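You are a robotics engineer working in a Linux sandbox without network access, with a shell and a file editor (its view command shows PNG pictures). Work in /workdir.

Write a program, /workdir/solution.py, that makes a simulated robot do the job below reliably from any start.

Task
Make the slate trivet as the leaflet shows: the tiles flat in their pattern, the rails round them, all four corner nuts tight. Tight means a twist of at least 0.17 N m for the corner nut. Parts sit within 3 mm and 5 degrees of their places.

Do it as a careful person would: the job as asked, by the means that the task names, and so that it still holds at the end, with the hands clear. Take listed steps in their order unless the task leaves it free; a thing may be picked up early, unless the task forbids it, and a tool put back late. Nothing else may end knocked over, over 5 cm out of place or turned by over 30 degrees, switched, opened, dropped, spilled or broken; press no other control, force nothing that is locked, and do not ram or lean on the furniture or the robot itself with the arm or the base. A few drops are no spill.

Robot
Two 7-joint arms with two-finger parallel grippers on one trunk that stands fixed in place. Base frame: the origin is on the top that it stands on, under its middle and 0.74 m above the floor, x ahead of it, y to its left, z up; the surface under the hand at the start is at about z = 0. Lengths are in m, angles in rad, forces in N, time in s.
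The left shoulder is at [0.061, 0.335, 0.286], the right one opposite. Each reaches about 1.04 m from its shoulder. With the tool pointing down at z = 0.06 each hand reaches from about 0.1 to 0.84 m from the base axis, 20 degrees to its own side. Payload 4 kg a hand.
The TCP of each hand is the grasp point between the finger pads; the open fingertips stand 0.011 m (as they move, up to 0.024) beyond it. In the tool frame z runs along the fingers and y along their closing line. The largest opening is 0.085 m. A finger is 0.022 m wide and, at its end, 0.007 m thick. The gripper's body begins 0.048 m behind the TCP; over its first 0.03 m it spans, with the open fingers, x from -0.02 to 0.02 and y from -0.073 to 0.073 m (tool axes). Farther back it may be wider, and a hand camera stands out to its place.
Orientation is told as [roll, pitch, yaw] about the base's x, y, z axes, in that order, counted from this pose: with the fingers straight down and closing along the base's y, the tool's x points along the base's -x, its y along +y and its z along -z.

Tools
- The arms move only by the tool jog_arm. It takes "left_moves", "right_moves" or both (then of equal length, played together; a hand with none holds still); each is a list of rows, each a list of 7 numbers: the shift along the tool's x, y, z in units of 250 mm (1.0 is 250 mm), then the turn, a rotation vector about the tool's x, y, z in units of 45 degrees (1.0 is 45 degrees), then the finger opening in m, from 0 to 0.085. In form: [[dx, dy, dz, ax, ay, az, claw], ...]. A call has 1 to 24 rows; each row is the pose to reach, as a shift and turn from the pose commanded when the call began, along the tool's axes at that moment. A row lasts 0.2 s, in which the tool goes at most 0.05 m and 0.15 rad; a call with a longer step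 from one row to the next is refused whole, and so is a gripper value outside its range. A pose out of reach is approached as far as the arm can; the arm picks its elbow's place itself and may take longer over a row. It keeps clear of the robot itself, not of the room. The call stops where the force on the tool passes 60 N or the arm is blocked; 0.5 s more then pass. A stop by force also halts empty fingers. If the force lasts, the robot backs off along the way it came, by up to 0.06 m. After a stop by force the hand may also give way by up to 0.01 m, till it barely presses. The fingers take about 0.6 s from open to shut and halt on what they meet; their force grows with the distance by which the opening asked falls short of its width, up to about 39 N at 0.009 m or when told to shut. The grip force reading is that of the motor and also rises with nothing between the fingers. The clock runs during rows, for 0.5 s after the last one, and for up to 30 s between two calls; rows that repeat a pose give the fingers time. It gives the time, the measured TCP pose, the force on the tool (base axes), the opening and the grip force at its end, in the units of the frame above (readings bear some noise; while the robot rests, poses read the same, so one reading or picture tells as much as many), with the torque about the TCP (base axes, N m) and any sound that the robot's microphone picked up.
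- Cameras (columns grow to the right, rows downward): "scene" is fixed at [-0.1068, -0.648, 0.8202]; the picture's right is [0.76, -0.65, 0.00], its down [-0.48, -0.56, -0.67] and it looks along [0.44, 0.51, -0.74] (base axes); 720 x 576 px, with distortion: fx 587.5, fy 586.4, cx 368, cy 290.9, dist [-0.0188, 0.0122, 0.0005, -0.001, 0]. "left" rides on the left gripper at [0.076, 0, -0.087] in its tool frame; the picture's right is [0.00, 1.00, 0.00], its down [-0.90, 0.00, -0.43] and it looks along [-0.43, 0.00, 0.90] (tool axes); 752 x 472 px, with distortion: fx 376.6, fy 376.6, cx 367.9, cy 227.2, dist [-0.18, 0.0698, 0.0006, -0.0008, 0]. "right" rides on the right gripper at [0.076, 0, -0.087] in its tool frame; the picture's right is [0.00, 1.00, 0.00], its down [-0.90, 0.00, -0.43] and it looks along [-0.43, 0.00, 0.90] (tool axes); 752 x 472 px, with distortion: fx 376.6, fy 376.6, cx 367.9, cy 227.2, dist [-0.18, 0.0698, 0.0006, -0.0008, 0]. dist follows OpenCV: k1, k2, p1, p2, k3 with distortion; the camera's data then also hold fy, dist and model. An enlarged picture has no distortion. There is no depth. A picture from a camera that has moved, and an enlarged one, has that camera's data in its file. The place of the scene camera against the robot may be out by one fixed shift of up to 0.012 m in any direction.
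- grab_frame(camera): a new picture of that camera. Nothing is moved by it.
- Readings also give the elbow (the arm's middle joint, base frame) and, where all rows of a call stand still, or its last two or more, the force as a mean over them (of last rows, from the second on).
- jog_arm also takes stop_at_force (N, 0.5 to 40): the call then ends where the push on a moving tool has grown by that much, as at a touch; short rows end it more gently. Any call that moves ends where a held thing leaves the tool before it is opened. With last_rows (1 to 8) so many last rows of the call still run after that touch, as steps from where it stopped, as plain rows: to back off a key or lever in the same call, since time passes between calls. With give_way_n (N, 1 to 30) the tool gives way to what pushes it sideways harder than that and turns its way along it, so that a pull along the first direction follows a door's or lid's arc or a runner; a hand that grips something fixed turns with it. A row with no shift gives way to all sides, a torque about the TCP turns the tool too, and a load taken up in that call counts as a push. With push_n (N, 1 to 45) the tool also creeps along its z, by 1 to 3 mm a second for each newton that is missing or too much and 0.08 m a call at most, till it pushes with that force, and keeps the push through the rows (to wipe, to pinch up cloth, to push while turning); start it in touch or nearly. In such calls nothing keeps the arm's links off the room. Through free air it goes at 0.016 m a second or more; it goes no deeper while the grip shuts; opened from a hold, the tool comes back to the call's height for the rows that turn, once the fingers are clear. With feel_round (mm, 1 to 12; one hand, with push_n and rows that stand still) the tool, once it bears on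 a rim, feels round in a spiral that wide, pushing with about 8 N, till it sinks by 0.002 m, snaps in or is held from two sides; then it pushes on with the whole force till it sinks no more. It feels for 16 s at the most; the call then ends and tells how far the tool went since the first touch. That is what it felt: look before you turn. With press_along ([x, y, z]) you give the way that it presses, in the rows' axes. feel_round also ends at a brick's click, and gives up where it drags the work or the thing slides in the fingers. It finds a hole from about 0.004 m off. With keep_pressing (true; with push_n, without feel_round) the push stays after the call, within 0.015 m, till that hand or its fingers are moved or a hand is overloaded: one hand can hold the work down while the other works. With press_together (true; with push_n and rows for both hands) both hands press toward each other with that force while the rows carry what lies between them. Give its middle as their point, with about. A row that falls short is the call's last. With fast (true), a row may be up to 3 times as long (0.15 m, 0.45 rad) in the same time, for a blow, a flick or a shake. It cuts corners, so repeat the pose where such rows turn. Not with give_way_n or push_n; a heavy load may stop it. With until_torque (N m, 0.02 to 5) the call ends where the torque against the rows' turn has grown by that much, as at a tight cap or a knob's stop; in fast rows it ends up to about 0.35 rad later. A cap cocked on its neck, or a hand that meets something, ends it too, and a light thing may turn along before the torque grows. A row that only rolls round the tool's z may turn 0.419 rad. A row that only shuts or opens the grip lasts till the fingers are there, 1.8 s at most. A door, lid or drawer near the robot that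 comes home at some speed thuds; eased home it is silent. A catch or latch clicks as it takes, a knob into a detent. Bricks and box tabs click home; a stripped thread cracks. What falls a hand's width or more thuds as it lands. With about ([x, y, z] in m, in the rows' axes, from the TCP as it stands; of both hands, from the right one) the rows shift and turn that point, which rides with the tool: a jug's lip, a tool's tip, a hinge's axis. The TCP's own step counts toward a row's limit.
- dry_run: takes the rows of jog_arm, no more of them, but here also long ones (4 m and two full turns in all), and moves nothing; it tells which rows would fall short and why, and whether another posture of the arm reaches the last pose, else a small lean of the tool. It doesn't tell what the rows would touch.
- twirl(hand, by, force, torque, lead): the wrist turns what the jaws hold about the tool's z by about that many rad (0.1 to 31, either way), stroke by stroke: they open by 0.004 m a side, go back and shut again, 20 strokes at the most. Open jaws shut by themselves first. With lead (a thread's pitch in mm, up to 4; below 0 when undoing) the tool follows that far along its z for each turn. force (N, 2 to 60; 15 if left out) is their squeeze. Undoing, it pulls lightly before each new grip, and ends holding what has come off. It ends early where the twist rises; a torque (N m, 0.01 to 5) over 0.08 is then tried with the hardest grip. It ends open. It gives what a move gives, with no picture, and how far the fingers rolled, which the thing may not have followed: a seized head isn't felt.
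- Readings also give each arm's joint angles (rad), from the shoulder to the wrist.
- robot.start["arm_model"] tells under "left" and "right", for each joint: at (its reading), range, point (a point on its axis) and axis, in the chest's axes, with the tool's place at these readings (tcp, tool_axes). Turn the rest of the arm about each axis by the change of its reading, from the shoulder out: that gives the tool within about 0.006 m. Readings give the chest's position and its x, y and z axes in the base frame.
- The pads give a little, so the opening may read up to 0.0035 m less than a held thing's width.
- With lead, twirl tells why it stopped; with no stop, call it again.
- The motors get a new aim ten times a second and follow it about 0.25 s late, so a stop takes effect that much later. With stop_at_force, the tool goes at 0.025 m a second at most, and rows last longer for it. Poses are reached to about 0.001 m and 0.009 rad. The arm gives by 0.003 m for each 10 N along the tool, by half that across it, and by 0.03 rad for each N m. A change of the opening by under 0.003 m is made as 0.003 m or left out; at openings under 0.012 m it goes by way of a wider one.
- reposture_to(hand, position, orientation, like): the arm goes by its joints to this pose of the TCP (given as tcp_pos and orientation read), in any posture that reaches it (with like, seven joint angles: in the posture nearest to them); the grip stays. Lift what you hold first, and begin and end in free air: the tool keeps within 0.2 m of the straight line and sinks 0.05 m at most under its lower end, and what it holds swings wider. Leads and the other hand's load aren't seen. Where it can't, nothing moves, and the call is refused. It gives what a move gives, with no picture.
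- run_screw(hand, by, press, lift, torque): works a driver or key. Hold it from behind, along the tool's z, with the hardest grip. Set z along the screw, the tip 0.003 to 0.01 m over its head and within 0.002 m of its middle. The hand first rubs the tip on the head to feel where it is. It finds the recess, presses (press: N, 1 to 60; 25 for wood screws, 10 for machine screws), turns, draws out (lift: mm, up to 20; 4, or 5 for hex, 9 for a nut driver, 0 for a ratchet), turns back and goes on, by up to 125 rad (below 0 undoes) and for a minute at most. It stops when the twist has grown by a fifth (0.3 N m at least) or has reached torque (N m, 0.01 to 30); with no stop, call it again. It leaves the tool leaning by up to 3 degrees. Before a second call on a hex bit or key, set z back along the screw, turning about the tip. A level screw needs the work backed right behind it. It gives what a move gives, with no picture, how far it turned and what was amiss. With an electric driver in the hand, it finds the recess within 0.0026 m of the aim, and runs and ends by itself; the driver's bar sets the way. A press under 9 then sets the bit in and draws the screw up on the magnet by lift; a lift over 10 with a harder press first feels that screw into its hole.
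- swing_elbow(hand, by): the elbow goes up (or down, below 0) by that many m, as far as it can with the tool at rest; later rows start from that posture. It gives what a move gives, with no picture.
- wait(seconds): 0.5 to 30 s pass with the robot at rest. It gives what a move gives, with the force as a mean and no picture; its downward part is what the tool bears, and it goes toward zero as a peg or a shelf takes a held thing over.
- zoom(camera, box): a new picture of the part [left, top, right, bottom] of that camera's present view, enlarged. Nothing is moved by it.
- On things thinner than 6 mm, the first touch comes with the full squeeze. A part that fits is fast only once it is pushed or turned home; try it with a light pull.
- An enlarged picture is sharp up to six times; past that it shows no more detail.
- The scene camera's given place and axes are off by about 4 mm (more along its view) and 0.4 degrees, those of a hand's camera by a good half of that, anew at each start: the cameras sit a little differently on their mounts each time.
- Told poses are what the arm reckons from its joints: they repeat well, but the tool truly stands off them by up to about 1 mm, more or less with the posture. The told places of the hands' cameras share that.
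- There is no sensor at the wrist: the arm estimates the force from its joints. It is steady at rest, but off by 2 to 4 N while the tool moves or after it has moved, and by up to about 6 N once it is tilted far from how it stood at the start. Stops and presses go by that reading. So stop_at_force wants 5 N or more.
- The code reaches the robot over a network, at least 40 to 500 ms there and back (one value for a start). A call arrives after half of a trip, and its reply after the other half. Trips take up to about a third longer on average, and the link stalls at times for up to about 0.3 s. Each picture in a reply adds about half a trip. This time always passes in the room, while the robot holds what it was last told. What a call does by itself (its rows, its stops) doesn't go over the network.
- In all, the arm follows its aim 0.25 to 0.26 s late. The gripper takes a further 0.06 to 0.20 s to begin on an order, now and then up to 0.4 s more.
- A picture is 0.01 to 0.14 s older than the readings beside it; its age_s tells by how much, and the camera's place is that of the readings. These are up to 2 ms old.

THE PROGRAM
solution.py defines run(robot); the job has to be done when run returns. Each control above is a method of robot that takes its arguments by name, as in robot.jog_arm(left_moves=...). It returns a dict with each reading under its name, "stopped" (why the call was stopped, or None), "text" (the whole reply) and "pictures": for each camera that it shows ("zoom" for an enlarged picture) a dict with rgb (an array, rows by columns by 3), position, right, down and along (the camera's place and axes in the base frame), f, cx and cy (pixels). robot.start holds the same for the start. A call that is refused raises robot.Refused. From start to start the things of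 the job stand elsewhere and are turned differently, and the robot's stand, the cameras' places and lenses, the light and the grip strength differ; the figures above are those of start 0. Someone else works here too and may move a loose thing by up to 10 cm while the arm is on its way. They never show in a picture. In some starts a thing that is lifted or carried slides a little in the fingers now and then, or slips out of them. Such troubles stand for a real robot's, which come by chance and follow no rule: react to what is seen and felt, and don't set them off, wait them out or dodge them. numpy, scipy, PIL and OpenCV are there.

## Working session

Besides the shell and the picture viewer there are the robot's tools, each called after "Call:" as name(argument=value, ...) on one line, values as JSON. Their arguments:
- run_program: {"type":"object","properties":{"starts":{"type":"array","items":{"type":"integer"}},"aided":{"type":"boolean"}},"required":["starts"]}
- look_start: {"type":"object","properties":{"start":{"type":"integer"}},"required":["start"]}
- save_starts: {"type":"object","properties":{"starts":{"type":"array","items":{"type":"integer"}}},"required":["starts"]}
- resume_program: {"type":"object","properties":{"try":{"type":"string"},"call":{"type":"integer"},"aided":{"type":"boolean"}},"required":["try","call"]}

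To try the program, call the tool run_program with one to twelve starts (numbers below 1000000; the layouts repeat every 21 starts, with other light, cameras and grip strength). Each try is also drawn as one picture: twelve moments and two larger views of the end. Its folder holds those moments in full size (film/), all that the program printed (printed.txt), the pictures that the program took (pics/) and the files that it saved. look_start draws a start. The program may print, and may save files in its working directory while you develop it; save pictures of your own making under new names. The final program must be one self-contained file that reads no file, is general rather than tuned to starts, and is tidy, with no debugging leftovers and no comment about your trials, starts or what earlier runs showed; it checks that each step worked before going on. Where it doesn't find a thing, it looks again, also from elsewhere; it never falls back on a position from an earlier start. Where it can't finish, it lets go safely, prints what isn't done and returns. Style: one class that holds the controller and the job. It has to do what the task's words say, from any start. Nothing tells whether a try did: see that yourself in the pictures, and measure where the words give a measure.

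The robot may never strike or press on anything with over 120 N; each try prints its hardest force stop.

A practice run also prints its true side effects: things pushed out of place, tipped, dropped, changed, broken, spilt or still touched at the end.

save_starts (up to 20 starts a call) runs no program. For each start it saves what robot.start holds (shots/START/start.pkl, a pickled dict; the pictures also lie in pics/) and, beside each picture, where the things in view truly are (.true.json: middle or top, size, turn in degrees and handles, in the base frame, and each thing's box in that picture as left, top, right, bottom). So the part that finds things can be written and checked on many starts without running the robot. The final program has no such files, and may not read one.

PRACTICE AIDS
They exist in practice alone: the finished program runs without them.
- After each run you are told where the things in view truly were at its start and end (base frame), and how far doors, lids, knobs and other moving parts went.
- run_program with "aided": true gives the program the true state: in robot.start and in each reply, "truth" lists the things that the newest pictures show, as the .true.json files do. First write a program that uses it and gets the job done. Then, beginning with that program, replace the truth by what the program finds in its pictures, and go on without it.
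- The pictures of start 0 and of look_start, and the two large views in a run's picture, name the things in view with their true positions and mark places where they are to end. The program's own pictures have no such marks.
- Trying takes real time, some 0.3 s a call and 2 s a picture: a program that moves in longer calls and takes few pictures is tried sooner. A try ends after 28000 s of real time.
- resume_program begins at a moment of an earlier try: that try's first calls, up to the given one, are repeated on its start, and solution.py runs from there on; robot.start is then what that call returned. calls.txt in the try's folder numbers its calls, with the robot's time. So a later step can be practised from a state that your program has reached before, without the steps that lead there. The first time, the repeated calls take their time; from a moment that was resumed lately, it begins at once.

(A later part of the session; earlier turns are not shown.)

```bash
cd /workdir && cat src/a_head.py src/b_vision.py
```

```text
"""Assemble the slate trivet of the leaflet with two arms and their hand cameras."""
import itertools
from contextlib import suppress
from types import SimpleNamespace as Item

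import cv2
import numpy as np
from scipy import ndimage
from scipy.linalg import eigvalsh
from scipy.optimize import least_squares, linprog
from scipy.spatial import Delaunay
from scipy.spatial.distance import cdist
from scipy.spatial.transform import Rotation

HANDS = ("left", "right")
TURN = 2 * np.pi

# The kit (m). Board axes: x along its length, origin in the middle of its top.
BOARD_LENGTH, BOARD_WIDTH, BOARD_HEIGHT, SLAB_HEIGHT = 0.276, 0.192, 0.020, 0.0163
FIELD_X, FIELD_Y = 0.112, 0.070
STUD_X, STUD_Y, STUD_HEIGHT, STUD_RADIUS = 0.125, 0.083, 0.029, 0.003
TILE_HEIGHT, TILE_INSET = 0.012, 0.0007
RAIL_WIDTH, RAIL_HEIGHT, LAP_LENGTH, HOLE_RADIUS = 0.026, 0.016, 0.0265, 0.0037
NUT_RADIUS, NUT_HEIGHT, NUT_COLLAR, THREAD_LENGTH, THREAD_PITCH = 0.0127, 0.014, 0.004, 0.006, 0.001
BEVEL = 0.00015
PAGE_WIDTH, PAGE_HEIGHT, PAGE_LEAN, STAND_DEPTH = 0.420, 0.306, 0.51, 0.2
SHELF_DEPTH, SHELF_HEIGHT = 0.185, 0.63
PAGE_DRAWINGS = list(itertools.product((-0.134, 0, 0.134), (0.046, 0.131, 0.218)))

# The robot (m, rad).
WIDE_OPEN, DRAG_OPENING, PUSH_OPENING, FINGER_HALF, HAND_LENGTH = 0.085, 0.014, 0.03, 0.011, 0.310
ROW_SHIFT, ROW_TURN, MOST_ROWS = 0.04, 0.13, 24
ROW_UNITS = np.repeat([0.25, np.pi / 4], 3)
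TOOL_DOWN = np.diag([-1.0, 1.0, -1.0, 1.0])
TRAVEL_HEIGHT = 0.062


# ---------------------------------------------------------------- poses

def pose(x=0.0, y=0.0, z=0.0, yaw=0.0):
    c, s = np.cos(yaw), np.sin(yaw)
    return np.array([[c, -s, 0, x], [s, c, 0, y], [0, 0, 1, z], [0, 0, 0, 1.0]])


def screw(six):
    """The pose with this shift and rotation vector."""
    out = np.eye(4)
    out[:3, :3] = Rotation.from_rotvec(six[3:]).as_matrix()
    out[:3, 3] = six[:3]
    return out


def unscrew(frame):
    return np.r_[frame[:3, 3], Rotation.from_matrix(frame[:3, :3]).as_rotvec()]


def inverse(frame):
    out = np.eye(4)
    out[:3, :3] = frame[:3, :3].T
    out[:3, 3] = -frame[:3, :3].T @ frame[:3, 3]
    return out


def carry(frame, points):
    return np.asarray(points) @ frame[:3, :3].T + frame[:3, 3]


def heading(frame):
    return np.arctan2(frame[1, 0], frame[0, 0])


def wrap(angle, period=TURN):
    return (angle + period / 2) % period - period / 2


def unit(vectors):
    return vectors / np.maximum(np.linalg.norm(vectors, axis=-1, keepdims=True), 1e-12)


def levelled(frame, z=None):
    return pose(frame[0, 3], frame[1, 3], frame[2, 3] if z is None else z, heading(frame))


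def raised(frame, by):
    return pose(z=by) @ frame


def askew(frame):
    return frame[2, 2] < np.cos(0.06)


def tilted(angle):
    """A tool that points down, tipped about its closing line toward its camera's side."""
    return TOOL_DOWN @ screw([0, 0, 0, 0, angle, 0])


# ---------------------------------------------------------------- shapes

EDGE, LINE, RIM = range(3)
UP, DOWN = np.array([0, 0, 1.0]), np.array([0, 0, -1.0])


def rectangle(x0, x1, y0, y1):
    return np.array([[x0, y0], [x1, y0], [x1, y1], [x0, y1]], float)


def circle(x, y, radius, corners):
    angles = np.arange(corners) * TURN / corners
    return np.c_[x + radius * np.cos(angles), y + radius * np.sin(angles)]


def prism(outline, bottom, top):
    """A convex solid over a counter-clockwise outline, with its bounding planes."""
    along = unit(np.roll(outline, -1, 0) - outline)
    outward = np.c_[along[:, 1], -along[:, 0], np.zeros(len(along))]
    normals = np.vstack([outward, [0, 0, 1], [0, 0, -1]])
    offsets = np.r_[(outward[:, :2] * outline).sum(1), top, -bottom]
    corners = np.vstack([np.c_[outline, np.full(len(outline), z)] for z in (bottom, top)])
    return Item(outline=outline, bottom=bottom, top=top, normals=normals, offsets=offsets, corners=corners)


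def placed(solid, frame):
    normals = solid.normals @ frame[:3, :3].T
    return Item(normals=normals, offsets=solid.offsets + normals @ frame[:3, 3], corners=carry(frame, solid.corners))


def outside(solid, points):
    """How far points are outside a convex solid at least (below 0 inside)."""
    return (points @ solid.normals.T - solid.offsets).max(-1)


def hides(solid, points, eye, grow=0.0):
    """Which lines of sight from the points to the eye pass through the solid."""
    near = points @ solid.normals.T - solid.offsets - grow
    far = solid.normals @ eye - solid.offsets - grow
    crossing = near / np.where(np.abs(near - far) < 1e-12, 1e-12, near - far)
    enter = np.where((near > 0) & (far <= 0), crossing, 0).max(1)
    leave = np.where((near <= 0) & (far > 0), crossing, 1).min(1)
    return (enter < leave) & ~((near > 0) & (far > 0)).any(1)


def gaps(solids, others, shifts=np.zeros((1, 3))):
    """The least gap between solids and others for each shift (below 0 if they overlap); headroom counts fourfold."""
    least, reach = np.full(len(shifts), 0.05), np.abs(shifts).max() * 1.5 + 0.05
    for solid, other in itertools.product(solids, others):
        normals = np.vstack([other.normals, -solid.normals])
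        normals = normals * np.where(np.abs(normals[:, 2:]) > 0.99, 4, 1)
        apart = (solid.corners @ normals.T).min(0) - (other.corners @ normals.T).max(0)
        if apart.max() < reach:
            least = np.minimum(least, (apart + shifts @ normals.T).max(1))
    return least


def free_ways(solid, others, shifts):
    """Along which shifts a solid slides without running into others."""
    free = np.ones(len(shifts), bool)
    for other in others:
        allowed = min(0.0, gaps([solid], [other])[0]) - 0.0002
        for share in (0.03, 0.1, 0.2, 0.35, 0.5, 0.65, 0.8, 1.0):
            free &= gaps([solid], [other], share * shifts) > allowed
    return free


def level_grid(reach, step):
    steps = np.arange(-round(reach / step), round(reach / step) + 1) * step
    return np.dstack(np.meshgrid(steps, steps, [0.0])).reshape(-1, 3)


def strokes(a, b, spacing, face, other, role, trim=0.0012):
    """Short pieces of the edge a-b between two faces: middle, direction, half length, normals, role."""
    a, b = np.array([a, b], float) - BEVEL * (face + other) * (role == EDGE)
    length = np.linalg.norm(b - a)
    trim = min(trim, 0.15 * length)
    count = max(1, int(round((length - 2 * trim) / spacing)))
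    half = (length - 2 * trim) / count / 2
    along = (b - a) / length
    return [np.r_[a + along * (trim + (2 * k + 1) * half), along, half, face, other, role] for k in range(count)]


def shape(solids, spacing, extra=(), uprights=True, plain=False):
    """Solids together with the pieces of their edges that lie on the outside; a plain shape has one even colour."""
    rows = []
    for solid in solids:
        count = len(solid.outline)
        own = []
        for k in range(count):
            a, b, side = solid.outline[k], solid.outline[(k + 1) % count], solid.normals[k]
            own += strokes([*a, solid.top], [*b, solid.top], spacing, UP, side, EDGE)
            own += strokes([*a, solid.bottom], [*b, solid.bottom], spacing, DOWN, side, EDGE)
            if uprights:
                own += strokes([*b, solid.bottom], [*b, solid.top], 0.02, solid.normals[(k + 1) % count], side, EDGE)
        rows += [row for row in own if all(outside(other, row[:3]) > 2 * BEVEL for other in solids if other is not solid)]
    widest = max(solids, key=lambda solid: np.ptp(solid.outline[:, 0]))
    return Item(solids=solids, edges=np.array(rows + list(extra)), outline=widest.outline, top=solids[-1].top,
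                body=prism(widest.outline, solids[0].bottom, solids[-1].top), plain=plain)


def joined(pieces):
    """One model out of several, each given with its pose."""
    edges, solids = [], []
    for model, frame in pieces:
        rows = model.edges.copy()
        rows[:, :3] = carry(frame, rows[:, :3])
        for first in (3, 7, 10):
            rows[:, first:first + 3] = rows[:, first:first + 3] @ frame[:3, :3].T
        edges.append(rows)
        solids += [placed(solid, frame) for solid in model.solids]
    return Item(edges=np.vstack(edges), solids=solids, plain=False)


def rim(x, y, z, radius):
    ring = circle(x, y, radius / np.cos(np.pi / 12), 12)
    return [row for a, b in zip(ring, np.roll(ring, -1, 0)) for row in strokes([*a, z], [*b, z], 1, UP, UP, RIM, 0.0003)]


def rail_shape(length, lap_on_top):
    half, side, middle = length / 2, RAIL_WIDTH / 2, length / 2 - LAP_LENGTH
    low, high = (0, RAIL_HEIGHT / 2), (RAIL_HEIGHT / 2, RAIL_HEIGHT)
    whole, inner = rectangle(-half, half, -side, side), rectangle(-middle, middle, -side, side)
    solids = [prism(inner if lap_on_top else whole, *low), prism(whole if lap_on_top else inner, *high)]
    top = RAIL_HEIGHT if lap_on_top else RAIL_HEIGHT / 2
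    return shape(solids, 0.007, rim(half - side, 0, top, HOLE_RADIUS) + rim(side - half, 0, top, HOLE_RADIUS))


def board_shape():
    a, h = FIELD_Y, FIELD_Y / 2
    lines = [((a, 0), (h, h)), ((h, h), (0, a)), ((0, a), (-h, h)), ((-h, h), (-a, 0)), ((0, 0), (h, h)),
             ((0, 0), (-h, h)), ((a, 0), (a, a)), ((a, 0), (a, -a)), ((a, 0), (FIELD_X, 0))]
    marks = [row for sign in (1, -1) for p, q in np.array(lines) * sign
             for row in strokes([*p, 0], [*q, 0], 0.007, UP, UP, LINE, 0.004)]
    slab = prism(rectangle(-BOARD_LENGTH / 2, BOARD_LENGTH / 2, -BOARD_WIDTH / 2, BOARD_WIDTH / 2), -SLAB_HEIGHT, 0)
    return shape([slab], 0.010, marks)


def page_shape():
    xs, ys = np.linspace(-0.201, 0.201, 4), np.linspace(0.007, 0.2735, 4)
    lines = [((x, ys[0]), (x, ys[-1])) for x in xs] + [((xs[0], y), (xs[-1], y)) for y in ys]
    rows = [row for p, q in lines for row in strokes([*p, 0], [*q, 0], 0.02, UP, UP, LINE)]
    return Item(edges=np.array(rows), solids=[], plain=False)


SQUARE_HALF = FIELD_Y / np.sqrt(8) - TILE_INSET
END_HALF_X, END_HALF_Y = (FIELD_X - FIELD_Y) / 2 - TILE_INSET, FIELD_Y / 2 - TILE_INSET
CORNER_LEG, CORNER_CLIP = FIELD_Y - TILE_INSET * (2 + np.sqrt(2)), 0.004
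CORNER_MIDDLE = CORNER_LEG / 3
CORNER_OUTLINE = np.array([[CORNER_CLIP, 0], [CORNER_LEG - CORNER_CLIP, 0], [CORNER_LEG - CORNER_CLIP, CORNER_CLIP],
                           [CORNER_CLIP, CORNER_LEG - CORNER_CLIP], [0, CORNER_LEG - CORNER_CLIP],
                           [0, CORNER_CLIP]]) - CORNER_MIDDLE
SQUARE, END, CORNER = (shape([prism(outline, 0, TILE_HEIGHT)], 0.006, plain=True) for outline in (
    rectangle(-SQUARE_HALF, SQUARE_HALF, -SQUARE_HALF, SQUARE_HALF),
    rectangle(-END_HALF_X, END_HALF_X, -END_HALF_Y, END_HALF_Y), CORNER_OUTLINE))
NUT = shape([prism(circle(0, 0, NUT_RADIUS, 24), NUT_COLLAR, NUT_HEIGHT)], 1, rim(0, 0, NUT_HEIGHT, 0.0034), uprights=False)
BOARD, PAGE = board_shape(), page_shape()
STUDS = [prism(circle(x, y, STUD_RADIUS, 8), 0, STUD_HEIGHT) for x in (STUD_X, -STUD_X) for y in (STUD_Y, -STUD_Y)]
PAGE_MOUNTING = screw([0, 0, 0.003, np.pi / 2 - PAGE_LEAN, 0, 0])
PAGE_TOP = PAGE_HEIGHT * PAGE_MOUNTING[1:3, 1]
LEAFLET = placed(prism(np.array([[0, 0], [STAND_DEPTH, 0], PAGE_TOP + (0.004, 0), PAGE_TOP]),
                       -PAGE_WIDTH / 2, PAGE_WIDTH / 2), np.eye(4)[[2, 0, 1, 3]])
WALL = prism(rectangle(-3, 3, 0, 1), -1, 3)


def kind(model, period, width, grips, tips=0.002, tilt=0.5, release=0.0005, touches=((0, 0),)):
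    """A kind of part.

    period: the turn after which it looks the same (0 for a round one); width: the opening that holds it;
    grips: x, y and yaw of the fingers on it; tips: their height over its bottom; tilt: how far the tool may lean
    when it lays the part; release: how high over its seat it is let go; touches: where fingertips can drag it.
    """
    return Item(shape=model, period=period, width=width, grips=grips, tips=tips, tilt=tilt, release=release,
                touches=touches)


# A rail is held so that the camera looks down on the hole at one end.
CORNER_GRIP = (CORNER_LEG + CORNER_CLIP) / 4 - CORNER_MIDDLE
SQUARE_KIND = kind(SQUARE, np.pi / 2, 2 * SQUARE_HALF, [(0, 0, 0)])
END_KIND = kind(END, np.pi, 2 * END_HALF_X, [(0, 0, np.pi / 2)])
KINDS = {
    "long rail": kind(rail_shape(BOARD_LENGTH, False), np.pi, RAIL_WIDTH, [(-0.06, 0, 0)], 0.005, 0.25, 0.002,
                      [(0, 0), (0.09, 0), (-0.09, 0)]),
    "short rail": kind(rail_shape(BOARD_WIDTH, True), np.pi, RAIL_WIDTH, [(-0.01, 0, 0)], 0.008, 0.0, 0.0055,
                       [(0, 0), (0.06, 0), (-0.06, 0)]),
    "orange tile": SQUARE_KIND,
    "green tile": SQUARE_KIND,
    "beige tile": kind(CORNER, TURN, (CORNER_LEG - CORNER_CLIP) / np.sqrt(2),
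                       [(CORNER_GRIP, CORNER_GRIP, yaw) for yaw in (0.75 * np.pi, -0.25 * np.pi)],
                       touches=[(-0.0025, -0.0025)]),
    "grey tile": END_KIND,
    "black tile": END_KIND,
    "nut": kind(NUT, 0.0, 0.024, [(0, 0, 0)], tilt=0.0, release=THREAD_LENGTH),
}


def leaflet_steps():
    """The leaflet's steps in their order, each with the seats of its parts in board axes.

    A seat keeps where its part was laid, how often that was seen to since, and how often laying it has failed.
    """
    corner, half = FIELD_Y - TILE_INSET - CORNER_MIDDLE, FIELD_Y / 2
    # End tiles keep clear of the short rails, and the first of a pair goes against the long rail to leave room.
    end, snug = (FIELD_X + FIELD_Y) / 2 - 0.0005, half + 0.001
    steps = [[("long rail", pose(0, STUD_Y))],
             [("orange tile", pose(0, half, 0, np.pi / 4))],
             [("green tile", pose(half, 0, 0, np.pi / 4))],
             [("beige tile", pose(corner, corner, 0, np.pi)), ("beige tile", pose(corner, -corner, 0, np.pi / 2))],
             [("black tile", pose(end, snug))],
             [("grey tile", pose(end, -half))],
             [("short rail", pose(STUD_X, 0, 0, np.pi / 2))],
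             [("nut", pose(STUD_X, y, RAIL_HEIGHT)) for y in (STUD_Y, -STUD_Y)]]
    return [[Item(name=name, frame=pose(yaw=turn) @ frame, laid=None, done=False, rounds=0, failures=0)
             for turn in (0, np.pi) for name, frame in step] for step in steps]


def loose_part(name, frame):
    """A part that lies about, how far away it was last seen from, and how often it has been slid or reached for."""
    return Item(name=name, frame=frame, distance=np.inf, slides=0, reaches=0, pressed=False)


def body(name, frame):
    return placed(KINDS[name].shape.body, frame)


def resting(name, frame, solids, margin):
    """How a part at this place comes to rest on the table and on solids; its underside counts wider by the margin."""
    underside = KINDS[name].shape.solids[0]
    points = level_grid(np.abs(underside.outline).max() + 0.004, 0.002)
    points = points[outside(prism(underside.outline, -1, 1), points) < margin]
    feet, heights = carry(levelled(frame, 0), points), np.zeros(len(points))
    for solid in solids:
        upward = solid.normals[:, 2] > 0.1
        tops = ((solid.offsets[upward] - feet @ solid.normals[upward].T) / solid.normals[upward, 2]).min(1)
        heights = np.maximum(heights, tops * (outside(solid, feet + np.outer(tops, UP)) < 1e-6))
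    along, across, z = linprog(UP, -points - UP, -heights, bounds=(None, None)).x
    return levelled(frame, z) @ screw([0, 0, 0, np.arctan(across), -np.arctan(along), 0])


def nearest_turn(name, frame, reference):
    """Of a part's poses that look the same, the one that is turned most like the reference."""
    period, turn = KINDS[name].period, heading(inverse(frame) @ reference)
    return frame @ pose(yaw=turn - wrap(turn, period) if period else turn)


def ways_to_hold(name, most_tilt):
    """Tool poses in a part's axes: one row for each way to hold it, with all its turns that look the same."""
    sort = KINDS[name]
    turns = np.arange(0, TURN - 0.01, sort.period or TURN / 10)
    return np.array([[pose(yaw=turn) @ pose(x, y, sort.tips, yaw)
                      @ pose(-FINGER_HALF * np.sin(tilt), 0, FINGER_HALF * abs(np.sin(tilt)))
                      @ tilted(tilt) @ pose(z=-tip_length(sort.width)) for turn in turns]
                     for x, y, yaw in sort.grips for tilt in (0, 0.25, -0.25, 0.5, -0.5, 0.8, -0.8)
                     if abs(tilt) <= most_tilt])


def tip_length(opening):
    """How far the fingertips stand beyond the TCP: they swing on links."""
    return 0.0243 - 0.0574 * (1 - np.sqrt(1 - (opening / 0.1148 - 0.1) ** 2))


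def finger_solids(tool, opening):
    """Pad and holder of each finger."""
    tip, solids = tip_length(opening), []
    for sign in (1, -1):
        for half, inner, outer, front in ((FINGER_HALF, 0, 0.007, tip), (0.0072, 0.007, 0.0132, tip - 0.006)):
            y0, y1 = sorted((sign * (opening / 2 + inner), sign * (opening / 2 + outer)))
            solids.append(placed(prism(rectangle(-half, half, y0, y1), tip - 0.038, front), tool))
    return solids


# ---------------------------------------------------------------- pictures

# Tones are the logs of brightness, of red over blue and of red over green.
TONE_MIX = np.array([[1 / 3, 1, 1], [1 / 3, 0, -1], [1 / 3, -1, 0]], np.float32)
STEP = 0.5


def make_camera(picture):
    """The camera of a picture, with a mask for what is hidden from it."""
    frame = pose(*picture["position"])
    frame[:3, :3] = Rotation.from_matrix(np.transpose([picture["right"], picture["down"], picture["along"]])).as_matrix()
    return Item(frame=frame, blocked=np.zeros(np.shape(picture["rgb"])[:2], np.uint8),
                focal=np.array([picture["f"], picture.get("fy", picture["f"])], float),
                centre=np.array([picture["cx"], picture["cy"]], float),
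                dist=np.array(picture.get("dist", np.zeros(5)), float))


def make_view(picture):
    """A picture with its camera."""
    rgb = np.asarray(picture["rgb"], np.float32) + 12
    return Item(**vars(make_camera(picture)), light=rgb ** 1.8, tones=np.log(rgb) @ TONE_MIX)


def project(view, points):
    """Pixels of points given in the base frame; what is behind the camera lands far outside."""
    local = (points - view.frame[:3, 3]) @ view.frame[:3, :3]
    depth = np.maximum(local[..., 2], 1e-3)
    x, y = np.clip(local[..., 0] / depth, -4, 4), np.clip(local[..., 1] / depth, -4, 4)
    k1, k2, p1, p2, k3 = view.dist
    rr = x * x + y * y
    held = np.minimum(rr, 2.2)
    radial = 1 + held * (k1 + held * (k2 + held * k3))
    bent = np.stack([x * radial + 2 * p1 * x * y + p2 * (rr + 2 * x * x),
                     y * radial + p1 * (rr + 2 * y * y) + 2 * p2 * x * y], -1)
    return np.where(local[..., 2:] > 1e-3, bent * view.focal + view.centre, -1e4)


def in_sight(view, pixels, border=4):
    height, width = view.blocked.shape
    x, y = pixels[..., 0], pixels[..., 1]
    inside = (x >= border) & (x < width - border) & (y >= border) & (y < height - border)
    return inside & (view.blocked[np.clip(y, 0, height - 1).astype(int), np.clip(x, 0, width - 1).astype(int)] == 0)


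def sample(image, pixels):
    grid = pixels.reshape(pixels.shape[0], -1, 2).astype(np.float32)
    values = cv2.remap(image, grid, None, cv2.INTER_LINEAR, borderMode=cv2.BORDER_REPLICATE)
    return values.reshape(*pixels.shape[:-1], *image.shape[2:])


def block_out(view, corners, grow=0):
    """Mark the convex hull of these points as hidden."""
    ahead = (corners - view.frame[:3, 3]) @ view.frame[:3, 2] > 0.01
    if ahead.sum() >= 3:
        hull = cv2.convexHull(project(view, corners[ahead]).round().astype(np.int32))
        cv2.fillConvexPoly(view.blocked, hull, 1)
        if grow:
            cv2.polylines(view.blocked, [hull], True, 1, 2 * grow)


def block_fingers(view, tool, opening):
    grow = int(round(view.focal[0] / 110))
    for solid in finger_solids(tool, opening):
        block_out(view, solid.corners, grow)
    side, tip = opening / 2, tip_length(opening)
    inner = [(0.014, side + 0.002, tip - 0.04), (0.014, side + 0.014, tip - 0.04), (0.019, 0.006, -0.075), (0.019, 0.025, -0.075)]
    outer = [(0.014, side + 0.01, tip - 0.047), (0.014, side + 0.031, tip - 0.046), (0.014, 0.025, -0.075), (0.014, 0.066, -0.075)]
    palm = [(0.0375, y, z) for y in (0, 0.015) for z in (-0.0646, -0.075)]
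    for link, sign in itertools.product((inner, outer, palm), (1, -1)):
        block_out(view, carry(tool, [(face * x, sign * y, z) for x, y, z in link for face in (1, -1)]), grow)


def block_balls(view, balls):
    """Mark what these balls (x, y, z, radius) hide."""
    for *centre, radius in balls:
        away = centre - view.frame[:3, 3]
        if np.linalg.norm(away) > 1.2 * radius:
            across = unit(np.cross(away, view.frame[:3, 1]))
            ring = circle(0, 0, radius / np.sqrt(1 - radius ** 2 / (away @ away)), 12)
            block_out(view, centre + ring @ np.array([across, unit(np.cross(away, across))]))


def visible_edges(view, model, frame, blockers):
    """The pieces of a model's edges that the camera sees, which of them form its outline, and what share of it."""
    eye, edges = carry(inverse(frame), view.frame[:3, 3]), model.edges
    sight = unit(eye - edges[:, :3])
    first, second = (sight * edges[:, 7:10]).sum(1), (sight * edges[:, 10:13]).sum(1)
    outline = ((first > 0) != (second > 0)) | ((edges[:, 13] != EDGE) & (first > 0.12))
    keep = np.abs((sight * edges[:, 3:6]).sum(1)) < 0.9
    for solid in model.solids:
        keep &= ~hides(solid, edges[:, :3], eye, -2 * BEVEL)
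    facing = max(1, (keep & outline).sum())
    # Beside a neighbour a top edge is all that shows of the outline; a taller neighbour's shadow may lie over it.
    for solid in blockers:
        beside, above = (outside(solid, carry(frame, edges[:, :3] + 0.004 * edges[:, 10:13] + rise * UP)) < 0
                         for rise in (-0.002, 0.002))
        outline |= beside & (edges[:, 9] > 0.99) & (first > 0.12)
        keep &= ~(beside & above)
    keep &= outline | (np.minimum(first, second) > 0.12)
    for sign in (-1, 1):
        ends = carry(frame, edges[:, :3] + sign * edges[:, 3:6] * edges[:, 6:7])
        keep &= in_sight(view, project(view, ends))
        for solid in blockers:
            keep &= ~hides(solid, ends + 0.0015 * UP, view.frame[:3, 3], 0.0004)
    return edges[keep], outline[keep], min(1.0, (keep & outline).sum() / facing)


def edge_pixels(view, edges, frame):
    """Nine pixels along each piece of edge, and its normal in the picture, which points away from the model's middle."""
    spread = np.linspace(-1, 1, 9)[None, :, None]
    pixels = project(view, carry(frame, edges[:, None, :3] + spread * (edges[:, 3:6] * edges[:, 6:7])[:, None]))
    normals = unit(pixels[:, -1] - pixels[:, 0])[:, ::-1] * (-1, 1)
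    inward = ((pixels[:, 4] - project(view, frame[:3, 3])) * normals).sum(1, keepdims=True) < 0
    return pixels, np.where(inward, -normals, normals)


def edge_responses(view, edges, pixels, normals, reach):
    """The contrast found across each piece of edge at each offset."""
    pad, count = 8, int(np.ceil(reach / STEP))
    offsets = np.arange(-count - pad, count + pad + 1) * STEP
    spots = pixels[:, None] + offsets[None, :, None, None] * normals[:, None, None]
    profile = sample(view.light, spots).mean(2)
    level = ndimage.uniform_filter1d(ndimage.maximum_filter1d(profile, 2 * pad + 1, axis=1), 3, axis=1)
    slopes = ndimage.gaussian_filter1d(profile, 1.5, axis=1, order=1) / level
    steps = 4 * np.linalg.norm(slopes @ TONE_MIX * (1, 1.6, 2.2), axis=2)
    lines = 14 * (ndimage.gaussian_filter1d(profile, 2.0, axis=1, order=2) / level).mean(2)
    response = np.where(edges[:, 13:] == LINE, np.maximum(lines, 0), steps) * in_sight(view, spots[:, :, 4], 1)
    return offsets[pad:-pad], response[:, pad:-pad]


def belonging(view, model, frame, edges, normals, offsets):
    """How far an edge at each offset counts for a plain model: the colour of its top has to run right up to it.

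    That tells its own edges from those of shadows and of neighbours.
    """
    inward = edges * np.r_[0.65, 0.65, 0, np.ones(11)] + np.eye(14)[2] * model.top
    own = sample(view.tones, edge_pixels(view, inward, frame)[0]).mean(1, keepdims=True)
    behind = np.r_[offsets[0] + STEP * np.arange(-16, 0), offsets] - 2
    spots = edge_pixels(view, edges, frame)[0][:, None] + behind[None, :, None, None] * normals[:, None, None]
    unlike = (((sample(view.tones, spots).mean(2) - own) / (0.2, 0.12, 0.08)) ** 2).sum(2)
    alike = np.exp(-0.5 * ndimage.maximum_filter1d(unlike, 17, axis=1)[:, 8:-8])
    return (0.25 + 0.75 * alike) * np.where(edges[:, 9:10] > 0.99, 1.0, 0.6)


def best_match(jacobian, strengths, offsets, slack, finest):
    """The change of pose that lays most edge pieces on found edges, by a search from coarse to fine."""
    dice, index = np.random.default_rng(0), np.arange(len(jacobian))
    changes = np.vstack([np.zeros(6), dice.normal(size=(1500, 6)) * slack])
    width = max(finest, offsets[-1] / 6)
    while True:
        span = int(np.ceil(1.5 * width / STEP))
        dome = -0.4 * (np.arange(-span, span + 1) * STEP / width) ** 2
        near = ndimage.grey_dilation(strengths, structure=dome[None], mode="constant").clip(0)
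        near[:, [0, -1]] = 0
        bins = np.clip((changes @ jacobian.T - offsets[0]) / STEP + 0.5, 0, len(offsets) - 1).astype(int)
        score = near[index, bins].sum(1) - 0.15 * ((changes / slack) ** 2).sum(1)
        changes = changes[np.argsort(-score)[:50]]
        if width <= finest:
            return changes[0]
        scaled = jacobian * slack / (0.6 * width)
        spread = np.linalg.cholesky(np.linalg.inv(scaled.T @ scaled / len(scaled) + 4 * np.eye(6)))
        changes = np.vstack([changes, changes.repeat(30, 0) + dice.normal(size=(1500, 6)) @ spread.T * slack])
        width = max(finest, 0.6 * width)


def fit(view, model, frame, slack, blockers=()):
    """Fit a model to the edges of a picture.

    slack gives, for each shift and turn in the model's own axes, how far the guess may be out.
    The result holds the pose, the share of the outline that was found, and how strongly the edges support it.
    """
    slack, start = np.maximum(np.array(slack, float), 1e-7), frame
    finest = max(0.7, 0.00025 * view.focal[0] / np.linalg.norm(frame[:3, 3] - view.frame[:3, 3]))
    for stage, leeway in enumerate((slack, slack / 4, slack * 0)):
        edges, outline, whole = visible_edges(view, model, frame, blockers)
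        if outline.sum() < 4:
            return Item(frame=start, share=0.0, support=0.0, whole=0.0, seen=0)
        pixels, normals = edge_pixels(view, edges, frame)
        nudges = [project(view, carry(frame @ screw(1e-5 * axis), edges[:, :3])) for axis in np.eye(6)]
        jacobian = np.stack([((nudged - pixels[:, 4]) * normals).sum(1) / 1e-5 for nudged in nudges], 1)
        reach = min(70, 2.2 * np.linalg.norm(jacobian * leeway, axis=1).max() + 3 * finest)
        offsets, response = edge_responses(view, edges, pixels, normals, reach)
        peaks = np.where(response >= ndimage.maximum_filter1d(response, 3), response, 0)
        worth = belonging(view, model, frame, edges, normals, offsets) if model.plain else np.where(outline, 1.0, 0.4)[:, None]
        strengths = worth * peaks ** 2 / (peaks ** 2 + 0.1 ** 2)
        if stage < 2:
            frame = frame @ screw(best_match(jacobian, strengths, offsets, leeway, finest))
    drift, change, index = unscrew(inverse(start) @ frame), np.zeros(6), np.arange(len(edges))
    for _ in range(6):
        nearness = np.exp(-0.5 * ((offsets - (jacobian @ change)[:, None]) / finest) ** 2)
        best = np.clip((strengths * nearness).argmax(1), 1, len(offsets) - 2)
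        before, peak, after = (response[index, best + k] for k in (-1, 0, 1))
        found = offsets[best] + STEP * np.clip(0.5 * (before - after) / np.minimum(before - 2 * peak + after, -1e-6), -1, 1)
        miss = (found - jacobian @ change) / finest
        weight = strengths[index, best] / (1 + miss ** 2) ** 2 / finest ** 2
        normal = jacobian.T @ (weight[:, None] * jacobian) + np.diag(1 / slack ** 2)
        change = np.linalg.solve(normal, jacobian.T @ (weight * found) - drift / slack ** 2)
    good = (np.abs(miss) < 1.6) & (peaks[index, best] > 0.06)
    # A long part matches along its sides wherever it slides, so the least supported direction caps the share.
    across = unit(jacobian[:, :2])
    weakest = eigvalsh(*(across[pieces].T @ across[pieces] + 1.5 * np.eye(2) for pieces in (good & outline, outline)))[0]
    return Item(frame=frame @ screw(change), share=min(good[outline].mean(), weakest + 0.3), whole=whole, edges=edges,
                support=weight.sum() * finest ** 2 / outline.sum(), seen=int(outline.sum()), good=good, outline=outline,
                normals=normals, pixels=pixels[:, 4] + normals * found[:, None])


def misses(view, result, frame):
    """By how many millimetres the edges found in a fit miss the model, were it at this pose."""
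    points = carry(frame, result.edges[result.good, :3])
    across = ((project(view, points) - result.pixels[result.good]) * result.normals[result.good]).sum(1)
    return 1000 * across * np.linalg.norm(points - view.frame[:3, 3], axis=1) / view.focal[0]
```

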